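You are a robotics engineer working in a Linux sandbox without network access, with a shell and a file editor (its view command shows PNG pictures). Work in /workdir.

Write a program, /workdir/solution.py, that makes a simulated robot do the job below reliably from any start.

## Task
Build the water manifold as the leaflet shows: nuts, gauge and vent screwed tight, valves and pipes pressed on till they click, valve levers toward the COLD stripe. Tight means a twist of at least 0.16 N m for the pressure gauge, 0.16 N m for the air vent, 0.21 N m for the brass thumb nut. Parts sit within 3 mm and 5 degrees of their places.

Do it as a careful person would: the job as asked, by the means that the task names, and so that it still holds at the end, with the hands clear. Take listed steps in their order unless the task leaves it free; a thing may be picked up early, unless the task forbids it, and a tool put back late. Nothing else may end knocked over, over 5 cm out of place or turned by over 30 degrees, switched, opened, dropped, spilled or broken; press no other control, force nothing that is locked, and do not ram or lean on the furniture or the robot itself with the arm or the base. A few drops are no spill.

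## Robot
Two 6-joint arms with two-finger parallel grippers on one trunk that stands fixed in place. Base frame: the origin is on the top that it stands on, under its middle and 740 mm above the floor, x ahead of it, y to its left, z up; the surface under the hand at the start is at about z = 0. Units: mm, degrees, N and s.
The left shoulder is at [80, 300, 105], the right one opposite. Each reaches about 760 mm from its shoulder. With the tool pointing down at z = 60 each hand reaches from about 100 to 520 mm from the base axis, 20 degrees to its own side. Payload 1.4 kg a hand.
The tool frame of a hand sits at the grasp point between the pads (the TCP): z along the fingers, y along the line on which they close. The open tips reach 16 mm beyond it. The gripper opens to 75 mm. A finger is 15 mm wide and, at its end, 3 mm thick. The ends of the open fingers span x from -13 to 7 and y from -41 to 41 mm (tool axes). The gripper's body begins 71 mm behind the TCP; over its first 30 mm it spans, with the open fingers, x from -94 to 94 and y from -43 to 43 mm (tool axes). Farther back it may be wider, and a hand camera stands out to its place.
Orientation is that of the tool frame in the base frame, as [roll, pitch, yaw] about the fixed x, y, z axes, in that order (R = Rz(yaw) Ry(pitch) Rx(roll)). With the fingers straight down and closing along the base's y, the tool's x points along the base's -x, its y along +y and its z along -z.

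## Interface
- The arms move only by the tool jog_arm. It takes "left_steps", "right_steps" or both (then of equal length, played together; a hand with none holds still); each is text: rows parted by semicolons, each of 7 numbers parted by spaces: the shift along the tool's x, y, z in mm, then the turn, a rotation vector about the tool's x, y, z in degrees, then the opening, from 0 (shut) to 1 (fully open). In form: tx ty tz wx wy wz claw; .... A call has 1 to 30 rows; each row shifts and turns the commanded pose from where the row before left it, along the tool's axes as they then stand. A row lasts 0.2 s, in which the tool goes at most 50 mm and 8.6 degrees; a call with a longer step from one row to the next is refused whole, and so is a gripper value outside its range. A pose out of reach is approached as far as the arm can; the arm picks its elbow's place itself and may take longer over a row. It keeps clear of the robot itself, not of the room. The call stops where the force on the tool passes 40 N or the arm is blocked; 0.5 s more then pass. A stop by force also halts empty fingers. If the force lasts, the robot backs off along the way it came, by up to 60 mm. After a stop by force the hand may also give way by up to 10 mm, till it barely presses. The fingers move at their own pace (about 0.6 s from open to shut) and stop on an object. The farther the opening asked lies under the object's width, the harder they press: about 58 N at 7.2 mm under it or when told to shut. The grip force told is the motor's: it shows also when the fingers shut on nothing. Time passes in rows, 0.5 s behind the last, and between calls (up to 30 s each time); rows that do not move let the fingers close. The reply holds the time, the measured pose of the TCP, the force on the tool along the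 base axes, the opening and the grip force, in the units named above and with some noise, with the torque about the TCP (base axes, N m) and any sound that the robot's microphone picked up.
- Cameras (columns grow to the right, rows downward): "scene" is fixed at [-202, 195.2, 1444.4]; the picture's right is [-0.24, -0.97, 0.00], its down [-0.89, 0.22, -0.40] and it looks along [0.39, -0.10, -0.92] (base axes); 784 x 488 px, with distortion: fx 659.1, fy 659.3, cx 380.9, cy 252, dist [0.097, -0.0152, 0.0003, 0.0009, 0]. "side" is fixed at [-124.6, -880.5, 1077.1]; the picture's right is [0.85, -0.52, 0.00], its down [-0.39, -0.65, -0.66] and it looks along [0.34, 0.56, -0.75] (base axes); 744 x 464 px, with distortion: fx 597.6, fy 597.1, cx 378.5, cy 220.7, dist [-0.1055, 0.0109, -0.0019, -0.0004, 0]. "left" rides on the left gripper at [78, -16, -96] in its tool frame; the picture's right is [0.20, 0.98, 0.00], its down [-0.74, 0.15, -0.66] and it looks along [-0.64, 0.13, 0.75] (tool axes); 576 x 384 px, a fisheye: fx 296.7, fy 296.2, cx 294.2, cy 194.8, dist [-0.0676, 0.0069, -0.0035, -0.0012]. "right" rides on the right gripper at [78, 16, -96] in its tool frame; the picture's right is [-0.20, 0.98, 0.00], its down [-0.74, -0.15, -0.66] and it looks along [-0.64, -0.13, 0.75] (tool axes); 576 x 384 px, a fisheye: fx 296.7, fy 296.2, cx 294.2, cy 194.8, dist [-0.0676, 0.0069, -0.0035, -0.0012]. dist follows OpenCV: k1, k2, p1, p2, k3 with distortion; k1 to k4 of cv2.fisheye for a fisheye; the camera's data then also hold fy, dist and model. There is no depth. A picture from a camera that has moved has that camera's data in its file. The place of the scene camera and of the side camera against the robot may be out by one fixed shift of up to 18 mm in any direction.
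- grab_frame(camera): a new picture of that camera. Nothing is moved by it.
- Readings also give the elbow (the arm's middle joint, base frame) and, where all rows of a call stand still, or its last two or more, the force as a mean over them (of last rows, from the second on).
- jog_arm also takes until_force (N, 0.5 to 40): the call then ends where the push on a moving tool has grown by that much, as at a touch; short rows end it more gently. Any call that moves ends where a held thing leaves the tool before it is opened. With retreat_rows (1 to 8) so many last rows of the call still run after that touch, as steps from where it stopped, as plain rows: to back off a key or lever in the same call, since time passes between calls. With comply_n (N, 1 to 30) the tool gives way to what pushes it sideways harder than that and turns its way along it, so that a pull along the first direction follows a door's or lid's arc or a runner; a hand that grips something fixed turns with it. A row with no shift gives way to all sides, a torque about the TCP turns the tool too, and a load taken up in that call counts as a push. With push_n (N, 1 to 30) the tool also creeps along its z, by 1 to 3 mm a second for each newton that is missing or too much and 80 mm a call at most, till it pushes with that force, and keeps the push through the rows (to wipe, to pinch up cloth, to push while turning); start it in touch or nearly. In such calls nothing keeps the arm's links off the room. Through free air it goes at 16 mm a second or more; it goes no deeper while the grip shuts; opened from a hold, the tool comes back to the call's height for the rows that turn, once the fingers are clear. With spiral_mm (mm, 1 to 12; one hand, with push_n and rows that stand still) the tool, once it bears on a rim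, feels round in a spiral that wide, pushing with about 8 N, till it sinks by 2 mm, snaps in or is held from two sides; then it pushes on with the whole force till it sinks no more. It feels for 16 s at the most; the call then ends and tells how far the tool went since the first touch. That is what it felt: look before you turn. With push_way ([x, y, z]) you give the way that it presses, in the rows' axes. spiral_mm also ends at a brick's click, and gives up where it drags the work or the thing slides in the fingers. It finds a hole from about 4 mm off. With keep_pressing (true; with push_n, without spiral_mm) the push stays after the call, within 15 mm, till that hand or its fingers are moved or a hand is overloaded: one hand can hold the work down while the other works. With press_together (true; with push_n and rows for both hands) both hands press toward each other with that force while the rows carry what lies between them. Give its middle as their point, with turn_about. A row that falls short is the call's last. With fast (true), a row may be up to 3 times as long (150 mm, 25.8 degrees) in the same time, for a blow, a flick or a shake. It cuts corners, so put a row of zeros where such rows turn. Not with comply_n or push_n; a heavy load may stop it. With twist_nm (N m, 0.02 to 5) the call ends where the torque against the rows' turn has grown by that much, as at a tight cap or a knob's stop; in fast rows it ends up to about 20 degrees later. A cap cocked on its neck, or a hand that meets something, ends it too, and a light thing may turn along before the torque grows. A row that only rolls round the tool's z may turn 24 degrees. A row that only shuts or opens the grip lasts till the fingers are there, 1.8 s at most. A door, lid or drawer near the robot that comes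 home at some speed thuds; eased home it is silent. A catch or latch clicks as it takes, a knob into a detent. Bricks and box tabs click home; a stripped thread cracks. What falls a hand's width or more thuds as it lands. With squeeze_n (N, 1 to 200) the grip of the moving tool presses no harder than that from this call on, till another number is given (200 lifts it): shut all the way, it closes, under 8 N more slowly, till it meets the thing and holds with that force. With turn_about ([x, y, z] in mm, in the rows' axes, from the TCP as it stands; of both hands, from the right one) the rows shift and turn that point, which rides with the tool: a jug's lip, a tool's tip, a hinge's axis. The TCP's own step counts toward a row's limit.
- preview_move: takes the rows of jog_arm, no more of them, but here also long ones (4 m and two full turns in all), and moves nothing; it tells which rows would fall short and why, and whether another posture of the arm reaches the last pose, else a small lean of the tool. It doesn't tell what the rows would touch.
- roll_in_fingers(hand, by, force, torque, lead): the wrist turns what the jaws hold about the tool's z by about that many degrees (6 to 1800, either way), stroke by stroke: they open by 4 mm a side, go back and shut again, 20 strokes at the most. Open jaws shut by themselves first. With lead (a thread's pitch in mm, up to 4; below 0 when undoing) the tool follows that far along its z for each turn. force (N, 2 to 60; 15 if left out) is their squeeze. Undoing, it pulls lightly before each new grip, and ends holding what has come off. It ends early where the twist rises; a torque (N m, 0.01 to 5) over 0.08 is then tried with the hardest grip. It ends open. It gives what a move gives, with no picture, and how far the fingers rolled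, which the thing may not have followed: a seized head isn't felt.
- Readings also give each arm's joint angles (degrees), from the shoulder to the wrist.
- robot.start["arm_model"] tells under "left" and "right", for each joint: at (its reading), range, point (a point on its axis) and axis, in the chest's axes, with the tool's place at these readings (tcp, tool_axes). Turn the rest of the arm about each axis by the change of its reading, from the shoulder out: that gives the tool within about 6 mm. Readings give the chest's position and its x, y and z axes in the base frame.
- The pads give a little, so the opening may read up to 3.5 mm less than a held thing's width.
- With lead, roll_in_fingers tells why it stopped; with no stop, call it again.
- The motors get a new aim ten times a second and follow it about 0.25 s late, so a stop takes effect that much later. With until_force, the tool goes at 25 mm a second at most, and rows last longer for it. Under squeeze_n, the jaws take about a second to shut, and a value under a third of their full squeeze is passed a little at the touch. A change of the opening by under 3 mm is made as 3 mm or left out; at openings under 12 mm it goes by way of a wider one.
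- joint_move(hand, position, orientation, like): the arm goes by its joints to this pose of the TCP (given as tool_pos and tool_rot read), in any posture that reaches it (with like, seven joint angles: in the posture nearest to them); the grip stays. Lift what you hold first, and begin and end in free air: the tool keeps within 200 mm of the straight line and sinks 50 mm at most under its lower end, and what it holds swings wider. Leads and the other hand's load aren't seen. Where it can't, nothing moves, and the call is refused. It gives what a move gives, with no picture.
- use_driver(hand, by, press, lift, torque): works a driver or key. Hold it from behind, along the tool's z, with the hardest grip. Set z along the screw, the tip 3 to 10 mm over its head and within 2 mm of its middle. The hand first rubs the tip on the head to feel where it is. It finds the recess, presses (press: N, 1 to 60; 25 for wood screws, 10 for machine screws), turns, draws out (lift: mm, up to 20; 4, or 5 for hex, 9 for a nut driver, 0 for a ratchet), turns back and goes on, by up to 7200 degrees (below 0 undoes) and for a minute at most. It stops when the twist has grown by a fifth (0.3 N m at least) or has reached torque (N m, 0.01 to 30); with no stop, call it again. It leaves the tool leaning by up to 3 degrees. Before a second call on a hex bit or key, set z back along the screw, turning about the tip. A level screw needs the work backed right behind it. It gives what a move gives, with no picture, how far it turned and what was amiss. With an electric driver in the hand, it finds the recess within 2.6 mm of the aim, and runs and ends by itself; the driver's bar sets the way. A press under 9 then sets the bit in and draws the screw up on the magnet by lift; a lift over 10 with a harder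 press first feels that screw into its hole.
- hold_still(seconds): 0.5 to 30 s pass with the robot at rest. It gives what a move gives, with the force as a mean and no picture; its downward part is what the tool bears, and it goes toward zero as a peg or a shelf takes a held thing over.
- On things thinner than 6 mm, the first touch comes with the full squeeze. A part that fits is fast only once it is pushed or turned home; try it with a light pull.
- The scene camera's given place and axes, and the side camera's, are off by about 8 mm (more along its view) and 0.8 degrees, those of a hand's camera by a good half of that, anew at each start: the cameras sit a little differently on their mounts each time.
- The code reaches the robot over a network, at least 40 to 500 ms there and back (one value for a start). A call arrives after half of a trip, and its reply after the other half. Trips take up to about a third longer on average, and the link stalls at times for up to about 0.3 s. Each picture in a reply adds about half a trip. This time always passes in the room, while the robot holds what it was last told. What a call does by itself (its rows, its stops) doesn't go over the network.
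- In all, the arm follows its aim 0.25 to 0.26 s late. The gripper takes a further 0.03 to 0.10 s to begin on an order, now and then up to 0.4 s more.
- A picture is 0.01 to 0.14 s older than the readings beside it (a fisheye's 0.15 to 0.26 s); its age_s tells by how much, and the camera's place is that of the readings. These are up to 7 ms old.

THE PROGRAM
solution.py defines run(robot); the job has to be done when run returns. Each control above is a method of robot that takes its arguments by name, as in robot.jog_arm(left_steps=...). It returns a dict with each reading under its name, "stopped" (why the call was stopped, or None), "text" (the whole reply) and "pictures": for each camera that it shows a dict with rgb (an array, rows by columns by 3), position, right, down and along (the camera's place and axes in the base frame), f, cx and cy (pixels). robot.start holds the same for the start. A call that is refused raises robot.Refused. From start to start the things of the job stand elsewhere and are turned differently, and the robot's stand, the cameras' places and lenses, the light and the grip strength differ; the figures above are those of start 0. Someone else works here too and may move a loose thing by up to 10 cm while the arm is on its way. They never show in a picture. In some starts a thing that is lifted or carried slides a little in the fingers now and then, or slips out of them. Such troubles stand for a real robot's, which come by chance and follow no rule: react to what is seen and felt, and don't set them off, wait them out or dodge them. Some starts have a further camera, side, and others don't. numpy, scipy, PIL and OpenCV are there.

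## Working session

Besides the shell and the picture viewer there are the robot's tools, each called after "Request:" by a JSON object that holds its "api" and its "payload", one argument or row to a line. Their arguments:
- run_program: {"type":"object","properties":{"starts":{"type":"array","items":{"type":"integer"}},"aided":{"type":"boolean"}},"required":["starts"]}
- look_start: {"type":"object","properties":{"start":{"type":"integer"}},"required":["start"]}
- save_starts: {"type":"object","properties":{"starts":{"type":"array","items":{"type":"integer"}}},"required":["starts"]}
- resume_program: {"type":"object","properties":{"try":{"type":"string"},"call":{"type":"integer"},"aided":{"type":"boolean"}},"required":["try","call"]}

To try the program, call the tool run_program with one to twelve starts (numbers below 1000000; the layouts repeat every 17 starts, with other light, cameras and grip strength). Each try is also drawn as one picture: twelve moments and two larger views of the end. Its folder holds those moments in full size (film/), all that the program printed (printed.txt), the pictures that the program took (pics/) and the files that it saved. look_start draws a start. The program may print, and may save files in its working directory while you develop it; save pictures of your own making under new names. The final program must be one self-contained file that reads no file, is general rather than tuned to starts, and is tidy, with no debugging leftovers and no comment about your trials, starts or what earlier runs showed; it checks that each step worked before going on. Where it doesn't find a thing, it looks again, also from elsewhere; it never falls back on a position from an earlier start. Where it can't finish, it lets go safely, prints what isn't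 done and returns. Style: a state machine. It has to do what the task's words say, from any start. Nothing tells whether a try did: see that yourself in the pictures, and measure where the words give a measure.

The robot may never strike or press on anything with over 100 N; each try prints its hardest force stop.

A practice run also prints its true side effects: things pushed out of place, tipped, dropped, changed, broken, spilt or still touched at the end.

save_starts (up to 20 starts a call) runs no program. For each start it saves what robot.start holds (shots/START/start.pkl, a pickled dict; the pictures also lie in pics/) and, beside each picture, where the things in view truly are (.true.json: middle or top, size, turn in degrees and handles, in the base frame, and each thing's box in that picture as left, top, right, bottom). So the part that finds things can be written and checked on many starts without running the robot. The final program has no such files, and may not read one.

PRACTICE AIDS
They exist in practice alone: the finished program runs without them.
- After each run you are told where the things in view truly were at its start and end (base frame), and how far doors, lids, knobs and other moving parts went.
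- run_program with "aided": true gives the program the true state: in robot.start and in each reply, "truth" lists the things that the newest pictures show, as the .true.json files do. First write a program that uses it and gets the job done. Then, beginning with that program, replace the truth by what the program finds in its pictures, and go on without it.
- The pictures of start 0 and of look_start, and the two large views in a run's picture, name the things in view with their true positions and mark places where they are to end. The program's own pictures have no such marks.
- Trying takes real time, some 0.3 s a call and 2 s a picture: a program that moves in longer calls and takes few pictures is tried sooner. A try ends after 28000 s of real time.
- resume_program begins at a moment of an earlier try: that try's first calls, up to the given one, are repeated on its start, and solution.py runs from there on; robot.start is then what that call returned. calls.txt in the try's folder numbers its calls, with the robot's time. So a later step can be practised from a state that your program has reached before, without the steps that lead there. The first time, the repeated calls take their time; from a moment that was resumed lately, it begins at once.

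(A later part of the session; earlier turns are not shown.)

```bash
cd /workdir && cat src/04_parts.py src/05_terrain.py src/06_hand.py
```

```text
# ------------------------------------------------------------------------------------- parts

ALONG_X, ALONG_Y = turn("y", 90), turn("x", -90)
SADDLE_X, BAR_Y, SADDLE_FLOOR, STUD_TOP = 128.0, 37.5, 16.0, 67.0
STUB_XS, NIPPLE_X = (-84.0, -28.0, 28.0), 84.0
FINGER_SECTIONS = ((16, 5.0, 5.8, -4.0, 0.0, 2.8), (12.5, 8.5, 5.6, -9.6, 0.2, 3.8),
                   (-8.4, 10.3, 5.4, -27.7, 0.8, 7.5), (-21.2, 6.0, 5.6, -39.7, 1.8, 12.3),
                   (-48, 6.1, 5.5, -63.9, 3.5, 23.8), (-62, 8.0, 7.5, -70.0, 3.5, 45.0))


def finger_corners(opening, s):
    """The four corners of each section of one finger, in the tool's frame."""
    return np.array([[(front, s * (opening / 2 + inner), z), (edge, s * (opening / 2 + outer), z),
                      (back, s * (opening / 2 + inner + 2), z), (back, s * (opening / 2 + inner), z)]
                     for z, front, edge, back, inner, outer in FINGER_SECTIONS])


@functools.cache
def gripper_solids(opening):
    solids = [box((-94, 2), (-48, 48), (-100, -60), BLACK, traced=False)]
    for s in (-1, 1):
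        solids += [Solid(np.vstack(pair), BLACK, traced=k < 4)
                   for k, pair in enumerate(itertools.pairwise(finger_corners(opening, s)))]
    return solids


def grips(point, spins, tilts, width, depth=6.0, cost=0.0, frame=np.eye(4)):
    """Grips round a point of a part, from above its z axis or tilted about the closing line.

    The point lies between the pads by the given depth beyond the TCP; with no depth, the lowest
    corner of the fingertips is level with it.
    """
    spin, tilt = grid(spins, tilts).T
    poses = shift(*point) @ frame @ turn("z", spin) @ turn("y", 180 - tilt) @ shift(1.0, 0.0, -(depth or 12))
    if depth is None:
        poses[:, 2, 3] += point[2] - apply(poses, finger_corners(width, 1).reshape(-1, 3))[..., 2].min(1)
    return [(T, width, cost) for T in poses]


class Kind:
    """A sort of part: its shape, the ways it can lie and be gripped, and the turns that don't matter.

    A rest is its pose when it lies at the table's origin. Marks are the places of its colours by
    which it is first noticed.
    """

    def __init__(self, name, solids, rests, marks, holds=(), spins=1, flip=None, yaw_step=15, leans=()):
        self.name, self.solids, self.marks = name, solids, marks
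        self.rests, self.plain_rests = [*rests, *leans], len(rests)
        self.round, self.yaw_step = spins > 2, yaw_step
        self.stops_lying = any(word in name for word in ('gauge','vent','valve'))
        corners = np.vstack([solid.points for solid in solids])
        self.middle = (corners.min(0) + corners.max(0)) / 2
        self.radius = norm(corners - self.middle).max()
        self.symmetries = turn("z", np.arange(spins) * 360 / spins)
        if flip is not None:
            over = turned_about(self.middle * UP, 180 * np.array(flip))
            self.symmetries = np.concatenate([self.symmetries, self.symmetries @ over])
        self.grips, self.widths, self.grip_costs = (np.array([hold[k] for hold in holds]) for k in range(3))
        self.skin = Skin(solids, np.clip(self.radius / 11, 2.2, 5.0))
        self.hull = thinned(np.vstack([corners, self.skin.points]), 9.0)

    def resting(self, T):
        """The plain rest on the table that is nearest to a pose, and whether it is close to it."""
        if self.round and abs(T[2, 2]) < 0.97:
            T = T @ turn("z", heading(T[2, :2]) + 180)
        poses, rests = T @ self.symmetries, np.array(self.rests[:self.plain_rests])
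        leans = angle_between(poses[:, None, 2, :3], rests[:, 2, :3]) + 1e-6 * np.arange(len(poses))[:, None]
        i, j = np.unravel_index(leans.argmin(), leans.shape)
        middle = apply(poses[i], self.middle)
        level = turned_about(middle, swing(poses[i, :3, :3] @ rests[j, 2, :3], UP)) @ poses[i]
        drop = middle[2] - apply(rests[j], self.middle)[2]
        if leans[i, j] < 7 and abs(drop) < 3.5:
            return shift(z=-drop) @ level, True
        return poses[i], False


def lying(height, middle, roll=0.0):
    """The rest of a part whose z axis lies level, along the table's x."""
    return shift(z=height) @ turn("x", roll) @ ALONG_X @ shift(z=-middle)


def plate_kind():
    """The plate's x runs toward the inlets and its y toward the HOT stripe."""
    solids = [box((-169.5, 169.5), (-77.8, 77.8), (5, 6), GREY),
              box((-95, 95), (59.1, 75), (6, 6.3), RED),
              box((-95, 95), (-75, -59.1), (6, 6.3), BLUE)]
    for x in (-SADDLE_X, SADDLE_X):
        def prism(section):
            return Solid([(x + dx, y, z) for dx in (-10.9, 10.9) for y, z in section], BLACK)

        block = (23.6, SADDLE_FLOOR), (23.6, 36), (19.6, 40)
        post = (51.4, SADDLE_FLOOR), (51.4, 36), (55.5, 40), (61.8, 40), (61.8, SADDLE_FLOOR)
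        solids += [box((x - 10.9, x + 10.9), (-61.8, 61.8), (6, SADDLE_FLOOR), BLACK),
                   prism([(s * y, z) for s in (-1, 1) for y, z in block]),
                   drum(8, (40, STUD_TOP), GREY, shift(x))]
        for s in (-1, 1):
            solids.append(prism([(s * y, z) for y, z in post]))
            solids += [box((x + k * 12, x + k * 15.8), (s * 56.3, s * 61.8), (30, 49.7), BLACK)
                       for k in (-1, 1)]
    return Kind("plate", solids, [np.eye(4)], [(RED, (x, 67, 6)) for x in (-50, -25, 0, 25, 50)], yaw_step=4)


def bar_kind(colour):
    axis = shift(z=15.2) @ ALONG_X
    solids = [box((-145.3, 145.3), (-12.4, 12.4), (2.6, 27.3), WOOD, traced=False),
              box((-145.3, 145.3), (-12.4, 12.4), (27.3, 27.8), GREY),
              drum(24.3, (-153.9, -145.3), BRASS, axis, 6), drum(24.3, (145.3, 151.2), BRASS, axis, 6),
              drum(18.2, (151.2, 172.3), COPPER, axis), drum(11.6, (34.6, 43), BRASS, shift(NIPPLE_X))]
    solids += [box((s * 104.1, s * 115.8), (-14.9, 14.9), (0, 30.3), colour) for s in (-1, 1)]
    solids += [drum(22.6, (27.8, 34.6), BRASS, shift(x), 6, 30) for x in (*STUB_XS, NIPPLE_X)]
    for x in STUB_XS:
        solids += [drum(15.7, (34.6, 52.6), COPPER, shift(x)), drum((15.7, 13), (52.6, 54), COPPER, shift(x)),
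                   drum(8.4, (54, 54.2), BLACK, shift(x))]
    holds = [hold for x, cost in ((4, 0), (-22, 2), (30, 2), (-50, 6), (56, 6))
             for hold in grips((x, 0, 14), (0, 180), range(-30, 31, 10), 25, cost=cost)]
    rests = [np.eye(4), *(shift(z=15) @ turn("x", roll) @ shift(z=-15) for roll in (-90, 90))]
    return Kind(f"{NAMES[colour]} bar", solids, rests, [(colour, (x, 0, 25)) for x in (-110, 110)],
                holds, yaw_step=3)


def clamp_kind():
    solids = [box((-10.95, 10.95), (-60.8, 60.8), (0, 11.7), BLACK)]
    holds = [hold for y, cost in ((0, 0), (-18, 1), (18, 1), (-36, 4), (36, 4))
             for hold in grips((0, y, 2.5), (90,), range(-30, 31, 10), 22, None, cost)]
    rests = [np.eye(4), shift(z=11) @ ALONG_X @ shift(z=-6)]
    leans = [shift(z=61 * np.sin(np.radians(abs(lean)))) @ turn("x", lean) for lean in (-30, -14, 14, 30)]
    return Kind("clamp", solids, rests, [(BLACK, (0, 0, 6))], holds, 2, (0, 1, 0), 6, leans)


def nut_kind():
    solids = [drum(27.2, (0.1, 13.9), BRASS), drum(7.5, (-0.1, 14.1), BLACK, traced=False)]
    holds = grips((0, 0, 2.5), (0,), (-30, -20, -10, -5, 0, 5, 10, 20, 30), 28, None)
    return Kind("nut", solids, [np.eye(4), lying(14, 7)], [(BRASS, (0, 0, 7))], holds, 24, (0, 1, 0))


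def gauge_kind():
    solids = [drum(21.5, (0, 14.6), BRASS), drum(39.2, (14.6, 34.6), BLACK), drum(36.3, (34.6, 34.8), GREY)]
    holds = (grips((0, 0, 26), (0,), range(-60, 61, 5), 40, depth=8)
             + grips((0, 0, 7), (0,), [s * tilt for s in (-1, 1) for tilt in range(120, 151, 5)], 22, depth=10))
    rests = [np.eye(4), lying(20, 24), shift(z=35) @ turn("y", 180)]
    return Kind("gauge", solids, rests, [(GREY, (0, 0, 35)), (BRASS, (0, 0, 7))], holds, 24)


def vent_kind():
    solids = [drum(20.8, (0, 15.2), BRASS), drum(29.4, (15.2, 43.6), BRASS),
              drum((29.4, 26.8), (43.6, 44.8), BRASS), drum(10.2, (44.8, 54.4), RED)]
    holds = grips((0, 0, 36), (0,), range(-60, 61, 5), 30, 7) + grips((0, 0, 30), (0,), (-90, -75, 75, 90), 30)
    leans = [shift(z=19) @ turn("y", lean) @ shift(z=-28) for lean in (70, 105)]
    return Kind("vent", solids, [np.eye(4), lying(15, 28)], [(BRASS, (0, 0, 26))], holds, 24, leans=leans)


def valve_kind(colour):
    """A valve is the same at both ends; its lever lies toward its -y."""
    solids = [drum(24.4, (0.7, 55.3), BRASS), drum(25.2, (2.4, 7.2), colour), drum(25.2, (48.8, 53.6), colour),
              drum(15, (0.6, 55.4), BLACK, traced=False), drum(9.7, (-19, -12), BRASS, shift(z=28) @ ALONG_Y, 12),
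              Solid([(s * x, y, 28 + k * z) for s in (-1, 1) for k in (-1, 1) for y in (-24.2, -18.9)
                     for x, z in ((6, 13), (3.3, 15.7))], colour)]
    holds = (grips((0, 0, 44), (90, 270), range(-30, 31, 10), 25, depth=4)
             + grips((0, 0, 44), (70, 110, 250, 290), range(-30, 31, 10), 25, depth=4, cost=1)
             + grips((0, -6.2, 36), (0, 180), range(-30, 31, 10), 37.5, cost=2))
    for side in (-15, 15):
        holds += grips((0, 0, 36), (0, 180), [-60, -55, -50, -45, -40, -35, -30, 30, 35, 40, 45, 50, 55, 60, -90, 90, -75, 75], 38.5, cost=2,
                       frame=turn("z", side) @ shift(y=-6.6))
    return Kind(f"{NAMES[colour]} valve", solids, [np.eye(4), lying(12.5, 28, 15)], [(BRASS, (0, 0, 28))],
                holds, 1, (0, 1, 0))


def rack_kind():
    """The rack as it is first seen, with all its pipes."""
    pipes = [drum(15.7, (38, 87), colour, shift(*place)) for colour, place in RACK_HOLES]
    return Kind("rack", RACK_WOOD + pipes, [np.eye(4)],
                [(RED, (x, 24, 65)) for x in (-55, 0, 55)], yaw_step=5)


def pipe_kind(colour):
    holds = grips((0, 0, 62), (0,), range(-60, 61, 10), 16, depth=4)
    return Kind(f"{NAMES[colour]} pipe", [drum(15.7, (0.1, 79.9), colour)], [np.eye(4), lying(8, 40)],
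                [(colour, (0, 0, 40))], holds, 24, (0, 1, 0), yaw_step=10)


NAMES = {RED: "red", BLUE: "blue"}
RACK_HOLES = [(colour, (x, y)) for colour, y in ((RED, 24), (BLUE, -24)) for x in (-55, 0, 55)]
RACK_WOOD = [box((-82, 155), (-48, 76), (0, 8), WOOD, traced=False),
             box((-81, 81), (-45, 45), (8, 38), WOOD, traced=False),
             *(drum(12, (8, 22), WOOD, shift(125, y), 8, traced=False) for y in (-16, 44))]
PLATE, RACK = plate_kind(), rack_kind()
CLAMP, NUT, GAUGE, VENT = clamp_kind(), nut_kind(), gauge_kind(), vent_kind()
BARS, VALVES, PIPES = ({colour: make(colour) for colour in NAMES} for make in (bar_kind, valve_kind, pipe_kind))


# ------------------------------------------------------------------- obstacles and free paths

CELL = 2.5
CORNER = np.array([-250.0, -1100.0])
MAP_SHAPE = (440, 840)
TALL = 2000.0
TIGHT, NEAR, WIDE, ROOMY = range(4)
MARGINS = (2.5, 7.5, 15.0, 45.0)
HEADROOM = (1.5, 1.5, 10.0, 35.0)
PARKED = np.array([0.0, -35.0, 95.0, -15.0, 90.0, 0.0])
BODY_POINTS = np.vstack([
    grid((-84, -58, -32, -4), (-38, -13, 13, 38), (-70,)), grid((-84, -4), (-38, 38), (-90,)),
    ring(20, -110, 6, (-44, 0)), ring(20, -145, 6, (-44, 0)),
    grid((0, 25, 50), (0,), (-105,)), grid((76, 94), (-22, 0, 22), (-100, -114))])


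def cells(xy):
    """Row and column of places in the maps."""
    index = ((xy - CORNER) / CELL + 0.5).astype(np.int32)
    return (np.clip(index[..., 0], 0, MAP_SHAPE[0] - 1), np.clip(index[..., 1], 0, MAP_SHAPE[1] - 1))


def map_places():
    return np.moveaxis(np.indices(MAP_SHAPE), 0, -1) * CELL + CORNER


def grown(heights, by):
    square, cross = np.ones((3, 3), np.uint8), cv2.getStructuringElement(cv2.MORPH_CROSS, (3, 3))
    for k in range(round(by / CELL)):
        heights = cv2.dilate(heights, square if k % 2 else cross)
    return heights


def height_map(bodies):
    pieces = [apply(T, piece) for solids, T in bodies for solid in solids for piece in solid.pieces]
    heights = np.zeros(MAP_SHAPE, np.float32)
    for P in sorted(pieces, key=lambda P: P[:, 2].max()):
        corners = ((P[:, 1::-1] - CORNER[::-1]) / CELL).round().astype(np.int32)
        cv2.fillConvexPoly(heights, cv2.convexHull(corners), max(float(P[:, 2].max()), 0.0))
    return heights


@functools.cache
def finger_points(opening):
    """Points all over both fingers, close enough together that no part fits between them."""
    points = []
    for s in (-1, 1):
        corners = finger_corners(opening, s)
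        for a, b, count in zip(corners, corners[1:], (1, 2, 1, 2, 2)):
            for section in np.linspace(a, b, count, endpoint=False):
                front, edge, back, _ = section
                steps = int(norm(edge - back) / 13) + 2
                points += [front, *np.linspace(edge, back, steps)]
        points += list(np.linspace(*corners[-1, 1:3], 5))
    return np.array(points)


class Terrain:
    """How high everything stands that one arm has to keep clear of."""

    def __init__(self, heights, arm):
        self.arm, self.maps = arm, []
        heights = heights.copy()
        self.add_column(heights, shoulder(-arm.side), 65)
        self.add_column(heights, (-15, 0), 55)
        self.links = grown(heights, MARGINS[ROOMY])
        self.add_column(heights, shoulder(arm.side), 55, 380.0)
        for before, now in itertools.pairwise((0,) + MARGINS[:ROOMY]):
            heights = grown(heights, now - before)
            self.maps.append(heights)
        self.maps.append(self.links)

    @staticmethod
    def add_column(heights, place, radius, top=TALL):
        row, column = cells(np.asarray(place, float)[:2])
        cv2.circle(heights, (int(column), int(row)), round(radius / CELL), top, -1)

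    def clear(self, points, level):
        floor = self.maps[level][cells(points[..., :2])] + HEADROOM[level]
        return (points[..., 2] >= floor).all(-1)

    def admits(self, q, opening, level, load=None):
        """Which of many postures leave room for the arm, its fingers and the points it carries."""
        ok = margin(q) > 1.0
        frames = self.arm.frames(q[ok])
        elbow, wrist, roll, tool = frames[2], frames[3], frames[5], frames[6] @ self.arm.tip
        links = np.concatenate([apply(elbow, [(0, 0, 0), (-60, 0, 80), (-60, 0, 160)]),
                                apply(wrist, [(0, 0, 0)]), apply(roll, [(0, 0, 0)])], -2)
        free = self.clear(links, ROOMY) & self.clear(apply(tool, BODY_POINTS), WIDE)
        points = finger_points(opening) if load is None else np.vstack([finger_points(opening), load])
        free[free] = self.clear(apply(tool[free], points), level)
        ok[ok] = free
        return ok


def raised(q, by, drawn_in=0.0):
    """The posture with the shoulder leaned back, which lifts the hand."""
    lifted = q + np.array([0, -by - drawn_in, drawn_in, 0, 0, 0])
    return np.clip(lifted, LIMITS[:, 0] + 3, LIMITS[:, 1] - 3) if by or drawn_in else q


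JOINT_SWEEP = np.array([8.0, 8.0, 7.0, 4.5, 3.5, 3.0])


def travel_cost(a, b):
    return norm((a - b) * JOINT_SWEEP)


def close_set(waypoints):
    return np.vstack([np.linspace(a, b, int(travel_cost(a, b) / 6) + 3)
                      for a, b in itertools.pairwise(waypoints)])


def ways_up(side, q):
    """Postures above a given one: straight up where the arm can, else leaning out or drawn back."""
    tool = forward(side, q)
    across = np.cross(UP, unit((tool[:3, 3] - shoulder(side)) * [1, 1, 0]))
    found = [q]
    for height in (25, 50, 85, 130, 190):
        options = inverse(side, np.array([shift(z=height) @ turned_about(tool[:3, 3], -lean * across) @ tool
                                          for lean in (0, 5, 10, 18, 30)]))
        found += list(options[margin(options) > 2][:1])
    return found + [raised(q, *lift) for lift in ((8, 0), (18, 0), (32, 0), (48, 0), (12, 20), (25, 35))]


def find_path(terrain, start, goal, opening, load=None):
    """Joint waypoints from start to goal, or None. Margins narrow only close to both ends."""
    for zones in (((70, 1e9, WIDE), (35, 70, NEAR), (12, 35, TIGHT)),
                  ((170, 1e9, WIDE), (80, 170, NEAR), (25, 80, TIGHT))):
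        path = search_path(terrain, start, goal, opening, load, zones)
        if path is not None:
            return path
    return None


def search_path(terrain, start, goal, opening, load, zones):
    known = {}

    def free(a, b):
        key = (a.tobytes(), b.tobytes())
        if key not in known:
            q = np.linspace(a, b, int(travel_cost(a, b) / 12) + 2)
            away = np.minimum(travel_cost(q, start), travel_cost(q, goal))
            known[key] = all(terrain.admits(q[(away > low) & (away <= high)], opening, level, load).all()
                             for low, high, level in zones)
        return known[key]

    def cost(path):
        return sum(travel_cost(a, b) for a, b in itertools.pairwise(path))

    exits = [q for q in ways_up(terrain.arm.side, start) if free(start, q)]
    entries = [q for q in ways_up(terrain.arm.side, goal) if free(q, goal)]
    for path in sorted(([start, a, b, goal] for a in exits for b in entries), key=cost):
        if free(path[1], path[2]):
            return path
    chance = np.random.default_rng(len(known))
    stops = np.clip(raised((start + goal) / 2, 25) + chance.normal(0, 1, (400, 6)) * [30, 25, 30, 30, 30, 60],
                    LIMITS[:, 0] + 3, LIMITS[:, 1] - 3)
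    stops = stops[terrain.admits(stops, opening, WIDE, load)]
    for stop in sorted(stops, key=lambda q: cost([start, q, goal]))[:60]:
        before = next((a for a in exits if free(a, stop)), None)
        after = None if before is None else next((b for b in entries if free(stop, b)), None)
        if after is not None:
            return [start, before, stop, after, goal]
    return None


# ------------------------------------------------------------------------------------- hands

FULL_OPENING = 75.0
FRICTION_LEAD = np.array([0.25, 0.49, 0.52, 0.38, 0.36, 0.39])
DOWNWARD = np.array([1.0, 1.0, 1.0, -1.0, 1.0, 1.0])
RUN_UP = np.array([6.0, 4.0, 2.7, 1.3, 0.5, 0.0])


class Setback(Exception):
    """A step did not come off; the state machine looks again and starts that part anew."""


class Hand:
    """One arm with its gripper and camera."""

    def __init__(self, robot, name):
        self.robot, self.name, self.side = robot, name, SIDE[name]
        self.arm, self.opening, self.slack = Arm(self.side), FULL_OPENING, 0.0
        self.reply = robot.start
        self.aim = self.read_pose()
        self.q = inverse(self.side, self.aim)
        self.droop = np.zeros(6)
        self.mount = inv(self.aim) @ given_pose(robot.start["pictures"][name])
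        self.tone = wood_tone([robot.start["pictures"][name]["rgb"]])

    def reading(self, what):
        return self.reply[f"{self.name}_{what}"]

    def read_pose(self):
        T = shift(*self.reading("tool_pos"))
        T[:3, :3] = Rotation.from_euler("xyz", self.reading("tool_rot"), degrees=True).as_matrix()
        return T

    @property
    def tool(self):
        return self.arm.tool(self.q, self.slack)

    @property
    def width(self):
        return float(self.reading("grip_width"))

    def note(self, reply):
        self.reply = reply
        q = inverse(self.side, self.read_pose())
        moved, self.q = q - self.q, q
        self.slack = float(np.clip(self.slack - moved[0] / Arm.PLAY[0], -1, 1))

    def rows(self, poses):
        """The text that takes the commanded pose through these read poses."""
        lines = []
        for T in poses:
            step = np.r_[untwist(inv(self.aim) @ T), self.opening / FULL_OPENING]
            lines.append(" ".join(f"{value:.4f}" for value in step))
            self.aim = T
        return "; ".join(lines)

    def play(self, poses, **options):
        """Runs through read poses, and tells why that stopped early, if it did."""
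        for first in range(0, len(poses), 30):
            steps = {f"{self.name}_steps": self.rows(poses[first:first + 30])}
            self.note(self.robot.jog_arm(**steps, **options))
            if self.reply["stopped"]:
                self.aim = self.read_pose()
                return self.reply["stopped"]
        return None

    def pause(self):
        self.note(self.robot.hold_still(seconds=0.5))

    def set_opening(self, opening, **options):
        self.opening = float(np.clip(opening, 0, FULL_OPENING))
        self.play([self.aim], **options)

    def paced(self, q, speeds):
        """Read poses along a close-set joint path, one a row, at speeds in mm a row."""
        T = forward(self.side, q)
        step = inv(T[:-1]) @ T[1:]
        turns = np.degrees(Rotation.from_matrix(step[:, :3, :3]).magnitude())
        along = np.r_[0, np.cumsum(np.maximum(norm(step[:, :3, 3]), 4.6 * turns) + 1e-6)]
        limits = np.broadcast_to(speeds, len(q)).astype(float)
        limits[[0, -1]] = 10.0
        speeds = np.sqrt((limits ** 2 + 36 * np.abs(along[:, None] - along)).min(1))
        rows = np.r_[0, np.cumsum(np.diff(along) / speeds[1:])]
        marks = np.linspace(0, rows[-1], int(rows[-1]) + 2)[1:]
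        return list(forward(self.side, np.stack([np.interp(marks, rows, joint) for joint in q.T], 1)))

    def follow(self, waypoints, roomy):
        """Moves along a joint path, fast where the given test finds room and slowly elsewhere."""
        way = np.sign(waypoints[-1] - next(
            (q for q in waypoints[::-1] if travel_cost(q, waypoints[-1]) > 1), waypoints[-1]))
        q = close_set([inverse(self.side, self.aim), *waypoints[1:-1],
                       waypoints[-1] + way * FRICTION_LEAD + self.droop])
        stopped = self.play(self.paced(q, np.where(roomy(q), 80.0, 24.0)), fast=True)
        if stopped:
            raise Setback(f"the {self.name} arm was stopped: {stopped}")

    def joints_for(self, goal, slack):
        wanted = self.arm.exact(goal, slack)
        if margin(wanted) < 0:
            raise Setback(f"the {self.name} arm does not reach")
        return wanted

    def glide(self, goal, mm=8.0, **options):
        """Takes the tool straight to a world pose, so many mm a row, and tells why it stopped early."""
        wanted = self.joints_for(goal, self.slack)
        change, held = wanted - self.q, inverse(self.side, self.aim)
        lead = np.sign(change) * FRICTION_LEAD + self.droop
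        moving = np.abs(change) > 0.25
        start, end = (forward(self.side, np.where(moving, q + lead, held)) for q in (self.q, wanted))
        move = untwist(inv(start) @ end)
        count = int(max(norm(move[:3]) / mm, norm(move[3:]) / 4)) + 1
        poses = [start @ twist(move * k / count) for k in range(1, count + 1)]
        distance, angle = gap(self.aim, poses[0])
        return self.play(poses if distance < 48 and angle < 8 else [start, *poses], **options)

    def settle(self, goal, within=1.2, tries=3):
        """Comes to a pose with a slow run-up of all joints, which friction upsets least."""
        wanted = self.joints_for(goal, -1.0)
        for _ in range(tries):
            path = wanted + self.droop + DOWNWARD * FRICTION_LEAD * (1 - RUN_UP[:, None])
            path = np.clip(path, LIMITS[:, 0] + 0.3, LIMITS[:, 1] - 0.3)
            lead_in = self.paced(close_set([inverse(self.side, self.aim), path[0]]), 30.0)
            if self.play(lead_in + list(forward(self.side, path))):
                raise Setback(f"the {self.name} hand met something")
            miss = self.tool[:3, 3] - goal[:3, 3]
            if norm(miss * [1, 1, 0.4]) < within:
                break
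            self.droop = self.droop + np.array([0.3, 0.6, 0.6, 0.6, 0.4, 0.4]) * (wanted - self.q)
        return miss

    def picture(self):
        return self.robot.grab_frame(camera=self.name)["pictures"][self.name]

    def view_of(self, picture, q, slack):
        tool = self.arm.tool(q, slack)
        view = View(picture, tool @ self.mount, self.tone)
        view.cover = [(gripper_solids(round(self.width)), tool)]
        return view

    def look(self):
        self.pause()
        return self.view_of(self.picture(), self.q, self.slack)

    def find_mount(self, pictures):
        """Places the camera on the hand by the open fingers, which stand still in its pictures."""
        self.tone = wood_tone([p["rgb"] for p in pictures])
        steady = np.mean([p["rgb"] for p in pictures], 0).astype(np.uint8)
        view = View({**pictures[0], "rgb": steady}, self.mount, self.tone)
        light = np.log(steady[..., 1] + 4.0)
        dark = sigmoid((np.percentile(light[200:300, 120:460], 30) + 0.3 - light) / 0.08)
        view.set_colours(np.eye(7)[WOOD] * (1 - dark[..., None]) + np.eye(7)[BLACK] * dark[..., None])
        fingers = fit(view, gripper_solids(75), np.eye(4), belief(np.eye(4), 4, 0.5),
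                      reaches=(20, 12, 8, 5, 3, 2, 2))
        if fingers.score > 0.6:
            self.mount = inv(fingers.pose) @ self.mount
        return fingers.score > 0.6


class Calibration:
    """A Kalman filter over the errors of both arms and the plate's place, fed with plate views."""

    def __init__(self, hands, plate):
        self.hands = hands
        self.state = np.r_[Arm.USUAL, Arm.USUAL, plate[:2, 3], heading(plate[:3, 0])]
        self.covariance = np.diag(np.r_[Arm.SPREAD, Arm.SPREAD, 50, 50, 10] ** 2)

    @staticmethod
    def plate_of(state):
        return shift(*state[24:26]) @ turn("z", state[26])

    @property
    def plate(self):
        return self.plate_of(self.state)

    def loosen(self, mm, degrees, plate=None):
        """Allows for the plate having been moved."""
        self.covariance[24:, 24:] += np.diag([mm, mm, degrees]) ** 2
        if plate is not None:
            self.state[24:] = np.r_[plate[:2, 3], heading(plate[:3, 0])]

    def update(self, hand, q, slack, view, found):
        first = 12 * self.hands.index(hand)
        used = np.r_[first:first + 12, 24:27]
        measured = inv(view.pose) @ found.pose

        def miss(state):
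            camera = Arm(hand.side, state[first:first + 12]).tool(q, slack) @ hand.mount
            return untwist(inv(self.plate_of(state)) @ camera @ measured)

        lever = np.eye(6)
        lever[:3, 3:] = np.radians(np.cross(inv(measured)[:3, 3], np.eye(3)).T)
        noise = (np.linalg.inv(found.information + np.eye(6) * 1e-4)
                 + lever @ np.diag([0.45] * 3 + [0.13] * 3) ** 2 @ lever.T)
        state, steps = self.state, np.eye(27)
        for _ in range(3):
            error, J = miss(state), np.zeros((6, 27))
            J[:, used] = np.stack([(miss(state + 0.01 * steps[k]) - error) * 100 for k in used], 1)
            spread = J @ self.covariance @ J.T + noise
            surprise = error + J @ (self.state - state)
            if surprise @ np.linalg.solve(spread, surprise) > 40:
                self.loosen(3, 1)
                spread = J @ self.covariance @ J.T + noise
            gain = self.covariance @ J.T @ np.linalg.inv(spread)
            state = self.state - gain @ surprise
        if surprise @ np.linalg.solve(spread, surprise) > 100:
            return False
        self.state, self.covariance = state, self.covariance - gain @ spread @ gain.T
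        for k, each in enumerate(self.hands):
            each.arm = Arm(each.side, state[12 * k:12 * k + 12])
        return True


def viewpoints(arm, target, distance):
    """Postures whose camera sees a point between the fingertips, and how steeply each looks down."""
    yaw, tilt, way = grid(range(-180, 180, 15), (0, 12, 24, 36, 50, 65), range(-90, 91, 30)).T
    outward = heading(np.asarray(target) - shoulder(arm.side))
    T = turn("z", outward + way) @ turn("y", 180 - tilt) @ turn("z", yaw)
    sight = T[:, :3, :3] @ unit([-0.43, 0.1 * arm.side, 0.9])
    T[:, :3, 3] = target - sight * distance - T[:, :3, :3] @ [78, -16 * arm.side, -96]
    return arm.solve(T), angle_between(sight, -UP)
```

```bash
cd /workdir && cat src/07_recognition.py src/08_bench.py src/09_planning.py src/10_skills.py
```

```text
# ------------------------------------------------------------------------------- recognition

class Evidence:
    """For each colour, how much each pixel of a view speaks for or against a part being there."""

    def __init__(self, view, hidden=None):
        chances = view.chances / np.float32(255)
        votes = 1.4 * chances - 0.4 - 0.6 * chances[..., WOOD, None]
        votes[..., GREY] += 0.5 * chances[..., WOOD] + 0.3 * chances[..., BLACK]
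        pixels = np.moveaxis(np.indices(votes.shape[:2])[::-1], 0, -1)
        self.view, self.votes = view, votes
        self.open = view.inside(pixels, 1) & ~view.mask(view.cover, 4)
        self.hide(~self.open if hidden is None else ~self.open | hidden)

    def hide(self, mask):
        self.open &= ~mask
        self.votes[mask] = 0

    def seeds(self, colour, near=None, within=0.0):
        """Pixel places spread over the patches of one colour."""
        patch = ((self.votes[..., colour] > 0.2) & self.open).astype(np.uint8)
        if colour in (BLACK, GREY, BRASS):
            patch = cv2.morphologyEx(patch, cv2.MORPH_CLOSE, np.ones((3, 3), np.uint8))
        count, labels, stats, centres = cv2.connectedComponentsWithStats(patch)
        places = self.view.on_level(centres[1:], 15.0)
        sizes = norm(places - self.view.eye) / self.view.focal[0]
        found = []
        for k in np.flatnonzero(stats[1:, 4] * sizes ** 2 > (50 if colour in NAMES else 200)):
            pixels = np.argwhere(labels == k + 1)[:, ::-1].astype(np.float32)
            parts = int(np.clip(len(pixels) * sizes[k] ** 2 / 900, 0, 8))
            found.append(centres[k + 1])
            if parts > 1:
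                cv2.setRNGSeed(0)
                found += list(cv2.kmeans(pixels, parts, None, (3, 8, 1.0), 1, cv2.KMEANS_PP_CENTERS)[2])
        found = np.array(found, float).reshape(-1, 2)
        places = self.view.on_level(found, 15.0)
        ok = self.view.rays(found)[:, 2] < -0.3
        return found[ok if near is None else ok & (norm((places - near)[:, :2]) < within)]

    def weigh(self, kind, poses, offsets=np.zeros((1, 2)), most=220):
        """The area that speaks for each pose at each shift in the picture, and the area that shows."""
        step = slice(None, None, max(1, len(kind.skin.points) // most))
        skin, view = kind.skin, self.view
        points = apply(poses, skin.points[step])
        facing = (skin.normals[step] @ np.swapaxes(poses[:, :3, :3], 1, 2) * unit(view.eye - points)).sum(-1)
        weights = np.maximum(facing, 0) * skin.areas[step] * step.step
        uv = (view.project(points)[:, None] + offsets[:, None] + 0.5).astype(np.int32)
        rows, columns = np.clip(uv[..., 1], 0, len(self.open) - 1), np.clip(uv[..., 0], 0, self.open.shape[1] - 1)
        votes = (self.votes[rows, columns, skin.colours[step]] * weights[:, None]).sum(-1)
        return votes, (self.open[rows, columns] * weights[:, None]).sum(-1), weights.sum(-1)

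    def guess(self, kind, seed, mark, rest):
        """The best pose of one rest that puts a mark near a seed, and the share that speaks for it."""
        upright = abs(rest[2, 2]) > 0.99
        yaws = np.arange(0, 1 if kind.round and upright else 180 if kind is CLAMP else 360, kind.yaw_step)
        poses = turn("z", yaws) @ rest
        marks = apply(poses, [mark])[:, 0]
        place = self.view.on_level(seed, marks[0, 2])
        poses[:, :3, 3] += place - marks
        stride = 5.0 * self.view.focal[0] / norm(place - self.view.eye)
        for offsets in (grid((-1, 0, 1), (-1, 0, 1)) * stride, grid(*[(-1.6, -1, -0.5, 0, 0.5, 1, 1.6)] * 2) * stride):
            votes, shown, whole = self.weigh(kind, poses, offsets)
            order = np.argsort(-votes.max(1))[:3]
            poses, (i, j) = poses[order], np.unravel_index(votes.argmax(), votes.shape)
        moved = self.view.on_level(seed + offsets[j], place[2]) - place
        return shift(*moved) @ poses[0], votes[i, j], votes[i, j] / max(shown[i, j], 0.6 * whole[i])


@dataclass(eq=False)
class Sighting:
    kind: Kind
    fit: Fit
    support: float
    share: float

    @property
    def worth(self):
        return self.support * self.fit.score

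    @property
    def clear(self):
        return self.share > 0.35 and self.fit.score > 0.45


def resting_belief(kind, T, place=25.0, yaw=15.0):
    """What is known of a loose part's height and lean before it is looked at."""
    may_lean = kind in (CLAMP, VENT, GAUGE)
    return belief(T, (place, place, 5.0 if may_lean else 2.5), (*[8.0 if may_lean else 3.0] * 2, yaw))


def examine(evidence, kind, T, others=(), reaches=(10, 6, 3, 2)):
    """Fits a part's outline from a rough pose and weighs the colours where it ends up."""
    found = fit(evidence.view, kind.solids, T, resting_belief(kind, T), others, reaches)
    votes, shown, whole = (float(x.flat[0]) for x in evidence.weigh(kind, found.pose[None], most=600))
    return Sighting(kind, found, votes, votes / max(shown, 0.6 * whole))


def recognise(evidence, kinds, others=(), near=None, within=0.0, fine=True):
    """All parts of these kinds that a view shows, the clearest first."""
    guesses = []
    for colour in {colour for kind in kinds for colour, _ in kind.marks}:
        for seed in evidence.seeds(colour, near, within):
            guesses += [(kind, *evidence.guess(kind, seed, mark, rest)) for kind in kinds
                        for c, mark in kind.marks if c == colour for rest in kind.rests]
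    guesses = sorted((g for g in guesses if g[3] > 0.3), key=lambda g: -g[2] * g[3])
    found, others = [], list(others)
    while guesses:
        kind, T = guesses[0][:2]
        centre = apply(T, kind.middle)
        rivals = [g for g in guesses if norm(apply(g[1], g[0].middle) - centre) < 0.7 * kind.radius]
        guesses = [g for g in guesses if not any(g is rival for rival in rivals[:4])]
        best = max((examine(evidence, *g[:2], others, (10, 6, 3, 2) if fine else (3, 2)) for g in rivals[:4]),
                   key=lambda s: s.worth)
        if best.share > 0.4 and best.fit.score > 0.35:
            found.append(best)
            others.append((best.kind.solids, best.fit.pose))
            evidence.hide(evidence.view.mask(others[-1:], 2))
            guesses = [g for g in guesses if evidence.weigh(g[0], g[1][None])[0][0, 0] > 0.5 * g[2]]
    return found


# --------------------------------------------------------------------- what is on the table

CHART_STEP = 4
CHART = np.dstack([map_places()[::CHART_STEP, ::CHART_STEP], np.zeros(np.array(MAP_SHAPE) // CHART_STEP)])
OWN_SPACE = (CHART[..., 0] < 440) & (np.abs(CHART[..., 1]) < 390)


@dataclass(eq=False)
class Part:
    """A loose part, and what the looks since it last moved have told about its pose."""
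    kind: Kind
    pose: np.ndarray
    information: np.ndarray = field(default_factory=lambda: np.zeros((6, 6)))

    @property
    def centre(self):
        return apply(self.pose, self.kind.middle)

    @property
    def body(self):
        return self.kind.solids, self.pose


@dataclass(eq=False)
class Step:
    """One part of the leaflet: its seat on the plate, and how far above that it first touches."""
    kind: Kind
    seat: np.ndarray
    entry: float
    joint: str
    torque: float = 0.0
    done: bool = False


def leaflet():
    rows = ((RED, BAR_Y), (BLUE, -BAR_Y))
    return [*(Step(BARS[colour], shift(0, y, 13.4), 27, "lay") for colour, y in rows),
            *(Step(CLAMP, shift(x, 0, 41.2), 26, "lay") for x in (-SADDLE_X, SADDLE_X)),
            *(Step(NUT, shift(x, 0, 53), 14, "screw", 0.21) for x in (-SADDLE_X, SADDLE_X)),
            Step(VENT, shift(NIPPLE_X, BAR_Y, 48), 8.5, "screw", 0.16),
            Step(GAUGE, shift(NIPPLE_X, -BAR_Y, 48), 8.5, "screw", 0.16),
            *(Step(VALVES[colour], shift(x, y, 48), 19.5, "press") for colour, y in rows for x in STUB_XS),
            *(Step(PIPES[colour], shift(x, y, 85), 19, "press") for colour, y in rows for x in STUB_XS)]


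class Bench:
    """The plate, the rack, the loose parts, and where the bare table has been seen."""

    def __init__(self):
        self.plate, self.rack, self.loose, self.steps = None, None, [], leaflet()
        self.seen, self.wood = np.zeros(CHART.shape[:2]), np.zeros(CHART.shape[:2])

    def assembly(self):
        """The plate with all that is on it, as bodies in the plate's frame."""
        return [(PLATE.solids, np.eye(4))] + [(step.kind.solids, step.seat) for step in self.steps if step.done]

    def bodies(self, without=None):
        built = [] if self.plate is None else [(solids, self.plate @ T) for solids, T in self.assembly()]
        rack = [] if self.rack is None else [(RACK_WOOD, self.rack)]
        return built + rack + [part.body for part in self.loose if part is not without]

    def chart(self, view):
        """Notes where a view shows wood and where it shows something else that is not known."""
        uv = view.project(CHART)
        hidden = sample(view.mask(self.bodies() + view.cover, 5).astype(np.uint8), uv) > 0
        steep = (unit(view.eye - CHART)[..., 2] - 0.35).clip(0) * (view.inside(uv, 8) & ~hidden)
        self.seen += steep
        self.wood += steep * (view.colours(uv)[..., WOOD] > 0.5)

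    def walls(self):
        """Heights of the leaflet, the walls and any other wide stretch that is not seen to be table."""
        blocked = ~OWN_SPACE & (self.wood <= 0.6 * self.seen)
        blocked = cv2.morphologyEx(blocked.astype(np.uint8), cv2.MORPH_OPEN, np.ones((7, 7), np.uint8))
        return np.kron(blocked, np.full((CHART_STEP, CHART_STEP), TALL, np.float32))

    def heights(self, without=None):
        return np.maximum(height_map(self.bodies(without)), self.walls())

    def bare(self):
        return self.wood > 0.6 * self.seen


# -------------------------------------------------------------------- choosing grips and stops

NEVER = 1e6
LIFT, GRIP_SLACK = 32.0, 3.0
WIDE_GAP, NARROW_GAP = 20.0, 10.0


def approach(tool):
    """The way up from a grip that keeps the part between the fingers."""
    closing = tool[..., :3, 1]
    return unit(UP - closing * closing[..., 2:])


def lifted(tool, by):
    return shift(*np.moveaxis(approach(tool) * by, -1, 0)) @ tool


def opening_for(width, room):
    return min(round(width + room), int(FULL_OPENING))


def pose_costs(terrain, tools, widths, lift=LIFT):
    """How awkward it is to open and shut the fingers at each of many tool poses."""
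    shape, tools = tools.shape[:-2], tools.reshape(-1, 4, 4)
    widths, costs = np.broadcast_to(widths, shape).ravel(), np.full(len(tools), NEVER)
    index = np.flatnonzero(tools[:, 2, 2] < -0.4)
    q = terrain.arm.solve(tools[index])
    index, q = index[margin(q) > 2.5], q[margin(q) > 2.5]
    room = np.minimum(margin(q), margin(terrain.arm.solve(lifted(tools[index], lift))))
    for width in np.unique(widths):
        chosen = np.flatnonzero((room > 2.5) & (widths[index] == width))
        chosen = chosen[terrain.admits(q[chosen], opening_for(width, NARROW_GAP), TIGHT)]
        tool, posture = tools[index[chosen]], q[chosen]
        costs[index[chosen]] = (8 * ~terrain.admits(posture, opening_for(width, WIDE_GAP), TIGHT)
                                + 4 * ~terrain.admits(posture, opening_for(width, WIDE_GAP), NEAR)
                                + 6 * np.exp(-room[chosen] / 5) + 5 * np.exp((14 - posture[:, 2]) / 20)
                                + angle_between(tool[:, :3, 2], -UP) / 12 + 12 * np.abs(tool[:, 2, 1]))
    return costs.reshape(shape)


def grip_costs(terrain, kind, poses, lift=LIFT, wanted=slice(None)):
    """For each pose of a part, each of its symmetries and each grip: how awkward that grip is there."""
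    costs = np.full((len(poses), len(kind.symmetries), len(kind.grips)), NEVER)
    tools = poses[:, None, None] @ kind.symmetries[:, None] @ kind.grips[wanted]
    costs[..., wanted] = pose_costs(terrain, tools, kind.widths[wanted], lift) + kind.grip_costs[wanted] / 2
    return costs


def stop_poses(bench, part, heights):
    """Poses on the bare table, well clear of everything, in which a part may be set down."""
    kind = part.kind
    free = (heights[::CHART_STEP, ::CHART_STEP] < 1) & bench.bare()
    room = cv2.distanceTransform(np.pad(free, 1).astype(np.uint8), cv2.DIST_L2, 5)[1:-1, 1:-1] * CHART_STEP * CELL
    reach = np.minimum(*(norm(CHART[..., :2] - shoulder(side)[:2]) for side in SIDE.values()))
    merit = np.minimum(room, 110) - 0.1 * norm(CHART - bench.plate[:3, 3]) - 0.05 * norm(CHART - part.centre)
    merit[(room < 45) | (reach < 170) | (reach > 480) | (CHART[..., 0] < 90)] = -np.inf
    places = []
    while len(places) < 22 and merit.max() > -np.inf:
        places.append(CHART[np.unravel_index(merit.argmax(), merit.shape)])
        merit[norm(CHART - places[-1]) < 65] = -np.inf
    rests = [kind.rests[0] @ turn("z", yaw) for yaw in range(0, 1 if kind.round else 360, 30)]
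    if kind.stops_lying:
        rests += [turn("z", yaw) @ kind.rests[1] for yaw in range(0, 360, 30)]
    poses = np.array([shift(*place) @ rest for place in places for rest in rests]).reshape(-1, 4, 4)
    return poses[(room[tuple(i // CHART_STEP for i in cells(apply(poses, kind.hull)[..., :2]))] > 28).all(1)]


class Route:
    """The cheapest chain of grips, and of stops on the table between them, from a part to its seat."""

    STOP_COST = 14.0

    def __init__(self, bench, hands, part, step):
        self.bench, self.hands, self.part, self.step = bench, hands, part, step
        self.heights = bench.heights(without=part)
        self.terrains = {hand: Terrain(self.heights, hand.arm) for hand in hands}
        self.seat = bench.plate @ step.seat
        self.finish = {hand: self.seat_costs(hand, part.kind.grips, part.kind.widths).min(0)
                       + part.kind.grip_costs / 2 for hand in hands}
        self.onward, self.stops, self.stop_values = dict(self.finish), None, None

    def seat_costs(self, hand, holds, widths):
        tools = self.seat @ self.part.kind.symmetries[:, None] @ holds
        costs = pose_costs(self.terrains[hand], tools, widths, self.step.entry + 10)
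        if self.step.joint == "screw":
            costs = np.max([np.roll(costs, k, 0) for k in range(4)], 0)
            costs += 2 * angle_between(tools[..., :3, 2], -UP)
        return costs

    def add_stops(self):
        kind = self.part.kind
        self.stops = stop_poses(self.bench, self.part, self.heights)
        costs = {hand: grip_costs(self.terrains[hand], kind, self.stops).min(1) for hand in self.hands}
        for _ in range(3):
            self.stop_values = self.STOP_COST + np.min(
                [(costs[hand] + self.onward[hand]).min(1) for hand in self.hands], 0)
            self.onward = {hand: np.minimum(self.finish[hand], (costs[hand] + self.stop_values[:, None]).min(
                0, initial=NEVER)) for hand in self.hands}

    def pick(self, hands, lift):
        """The hand, the symmetry and the grip to take the part with, or None."""
        here = {hand: grip_costs(self.terrains[hand], self.part.kind, self.part.pose[None], lift)[0]
                for hand in hands}
        while True:
            totals = np.array([here[hand] + self.onward[hand] for hand in hands])
            if self.stops is not None or totals.min() < 26:
                break
            self.add_stops()
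        k, symmetry, grip = np.unravel_index(totals.argmin(), totals.shape)
        return (hands[k], symmetry, grip) if totals.min() < NEVER else None

    def put(self, hand, grasp, width):
        """The pose to take the held part to, and whether that is its seat; None if there is none."""
        symmetries, hold = self.part.kind.symmetries, inv(grasp) @ shift(z=-GRIP_SLACK)
        direct = self.seat_costs(hand, hold[None], width)[:, 0]
        if direct.min() > 22 and self.stops is None:
            self.add_stops()
        if self.stops is not None and len(self.stops):
            poses = self.stops[:, None] @ symmetries
            costs = pose_costs(self.terrains[hand], poses @ hold, width) + self.stop_values[:, None]
            if costs.min() < min(direct.min(), NEVER):
                return poses[np.unravel_index(costs.argmin(), costs.shape)], False
        return (self.seat @ symmetries[direct.argmin()], True) if direct.min() < NEVER else None


# ------------------------------------------------------------------- moving, looking, gripping

LOOK_NOISE = np.diag([0.8, 0.8, 0.8, 0.4, 0.4, 0.4]) ** 2


def blurred(information, noise=LOOK_NOISE):
    """Information that has been passed through a further uncertainty."""
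    return information @ np.linalg.inv(np.eye(6) + noise @ information)


def merged(*estimates):
    """The pose and the information that several pairs of pose and information come to."""
    base = estimates[0][0]
    total = sum(information for _, information in estimates)
    pull = sum(information @ untwist(inv(base) @ T) for T, information in estimates)
    return base @ twist(np.linalg.solve(total + 1e-3 * np.eye(6), pull)), total


@dataclass
class Hold:
    """A part between the fingers, with its pose in the tool's frame."""
    part: Part
    grasp: np.ndarray
    width: float


class Crew:
    """Both hands at the bench. Only one works at a time, while the other waits high up."""

    def __init__(self, robot):
        self.robot, self.bench = robot, Bench()
        self.hands = [Hand(robot, name) for name in SIDE]
        self.holds = dict.fromkeys(self.hands)
        self.calibration = None

    def terrain(self, hand):
        hold = self.holds[hand]
        return Terrain(self.bench.heights(without=hold and hold.part), hand.arm)

    def go(self, hand, q, terrain=None):
        for other in self.hands:
            if other is not hand and q is not PARKED:
                self.park(other)
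        terrain, hold, opening = terrain or self.terrain(hand), self.holds[hand], round(hand.width)
        load = hold and apply(hold.grasp, hold.part.kind.hull)
        path = find_path(terrain, hand.q, q, opening, load)
        if path is None:
            raise Setback(f"the {hand.name} arm has no free way")
        hand.follow(path, lambda postures: terrain.admits(postures, opening, ROOMY, load))

    def rise(self):
        """Takes both hands up and back before anything is known of the table."""
        for hand in self.hands:
            hand.follow([hand.q, raised(hand.q, 35), PARKED], lambda postures: True)

    def park(self, hand):
        if np.abs(hand.q - PARKED).max() > 8:
            self.go(hand, PARKED)

    def go_above(self, hand, tool, height):
        """Goes to just short of a pose that is to be reached with a run-up."""
        q = hand.joints_for(lifted(tool, height), -1.0) - DOWNWARD * FRICTION_LEAD * RUN_UP[0]
        self.go(hand, np.clip(q, LIMITS[:, 0] + 1.5, LIMITS[:, 1] - 1.5))

    def viewpoint(self, hand, target, distances, steepness=15.0, bearing=None, then=None):
        """A posture from which the hand's camera sees a point, or None."""
        terrain = self.terrain(hand)
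        for distance in distances:
            q, steep = viewpoints(hand.arm, target, distance)
            ok = terrain.admits(q, int(FULL_OPENING), WIDE) & (margin(q) > 4) & (steep < 62)
            if ok.any():
                q, cost = q[ok], 8 * np.abs(steep[ok] - steepness) + 0.1 * travel_cost(q[ok], hand.q)
                if bearing is not None:
                    eyes = (hand.arm.frames(q)[-1] @ hand.mount)[:, :3, 3]
                    cost += 4 * np.abs(wrap(heading(target - eyes) - bearing))
                if then is not None:
                    cost += 0.25 * travel_cost(q, then)
                return q[cost.argmin()]
        return None

    def observe(self, hand, part):
        """Looks at a loose part from here. Tells how far off it was expected, or None if it is not seen."""
        view, kind = hand.look(), part.kind
        others = self.bench.bodies(without=part)
        evidence = Evidence(view, view.mask(others, 1) & ~view.mask([part.body]))
        seen = examine(evidence, kind, part.pose, others)
        if not seen.clear:
            found = [s for s in recognise(evidence, [kind], others, part.centre, 150) if s.clear]
            if not found:
                return None
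            seen = min(found, key=lambda s: norm(apply(s.fit.pose, kind.middle) - part.centre))
        before, pose = part.centre, seen.fit.pose
        estimates = [(pose, blurred(seen.fit.information) + belief(pose, 30, 15))]
        change = untwist(inv(part.pose) @ pose)
        if norm(change[:3]) < 7 and norm(change[3:]) < 14:
            estimates.append((part.pose, part.information))
        pose, part.information = merged(*estimates)
        rest, level = kind.resting(pose)
        if level:
            symmetry = kind.symmetries[np.argmax([np.trace(inv(pose) @ rest @ S) for S in kind.symmetries])]
            rest = rest @ symmetry
            pose = merged((pose, part.information), (rest, belief(rest, (1e3, 1e3, 1.5), (0.3, 0.3, 1e3))))[0]
        part.pose = pose
        return norm(part.centre - before)

    def take(self, hand, part, grip, lift):
        """From just above a part, goes down, shuts the fingers on it and lifts it."""
        kind = part.kind
        tool = part.pose @ kind.grips[grip]
        hand.settle(lifted(tool, LIFT - 8), 1.8, 2)
        if hand.glide(tool):
            raise Setback(f"the fingers met something on their way to the {kind.name}")
        off = untwist(inv(hand.tool) @ tool) * [1, 0, 1, 0, 1, 0]
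        hand.set_opening(0)
        self.holds[hand] = Hold(part, twist(off) @ inv(kind.grips[grip]), kind.widths[grip])
        if hand.glide(lifted(hand.tool, lift), 12):
            raise Setback(f"the {kind.name} does not come up")

    def feel(self, hand, view):
        """Finds the held part in a picture, and tells how well it was seen."""
        hold, tool = self.holds[hand], hand.tool
        expected, others = tool @ hold.grasp, self.bench.bodies(without=hold.part)
        grip_point = shift(*(tool[:3, 3] - expected[:3, 3]) @ expected[:3, :3])
        lever = np.eye(6)
        lever[:3, 3:] = np.radians(np.cross(np.eye(3), grip_point[:3, 3]).T)
        prior = lever.T @ belief(expected, (2.0, 0.6, 2.0), (1.5, 2.0, 1.5), tool) @ lever
        found = fit(view, hold.part.kind.solids, expected, prior, others, (12, 7, 4, 2, 2))
        hold.grasp = inv(tool) @ found.pose
        return found

    def release(self, hand, room, lift=LIFT):
        hold = self.holds[hand]
        hold.part.pose, hold.part.information = hand.tool @ hold.grasp, np.zeros((6, 6))
        hand.set_opening(opening_for(hold.width, room))
        self.holds[hand] = None
        hand.droop = np.zeros(6)
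        hand.glide(lifted(hand.tool, lift), 10)

    def sight_plate(self, view):
        """The plate's pose as this picture has it."""
        solids = [solid.placed(T) for solids, T in self.bench.assembly() for solid in solids]
        plate = self.bench.plate
        return fit(view, solids, plate, belief(plate, (3, 3, 1.5), (0.3, 0.3, 0.8)), reaches=(10, 6, 3, 2))
```

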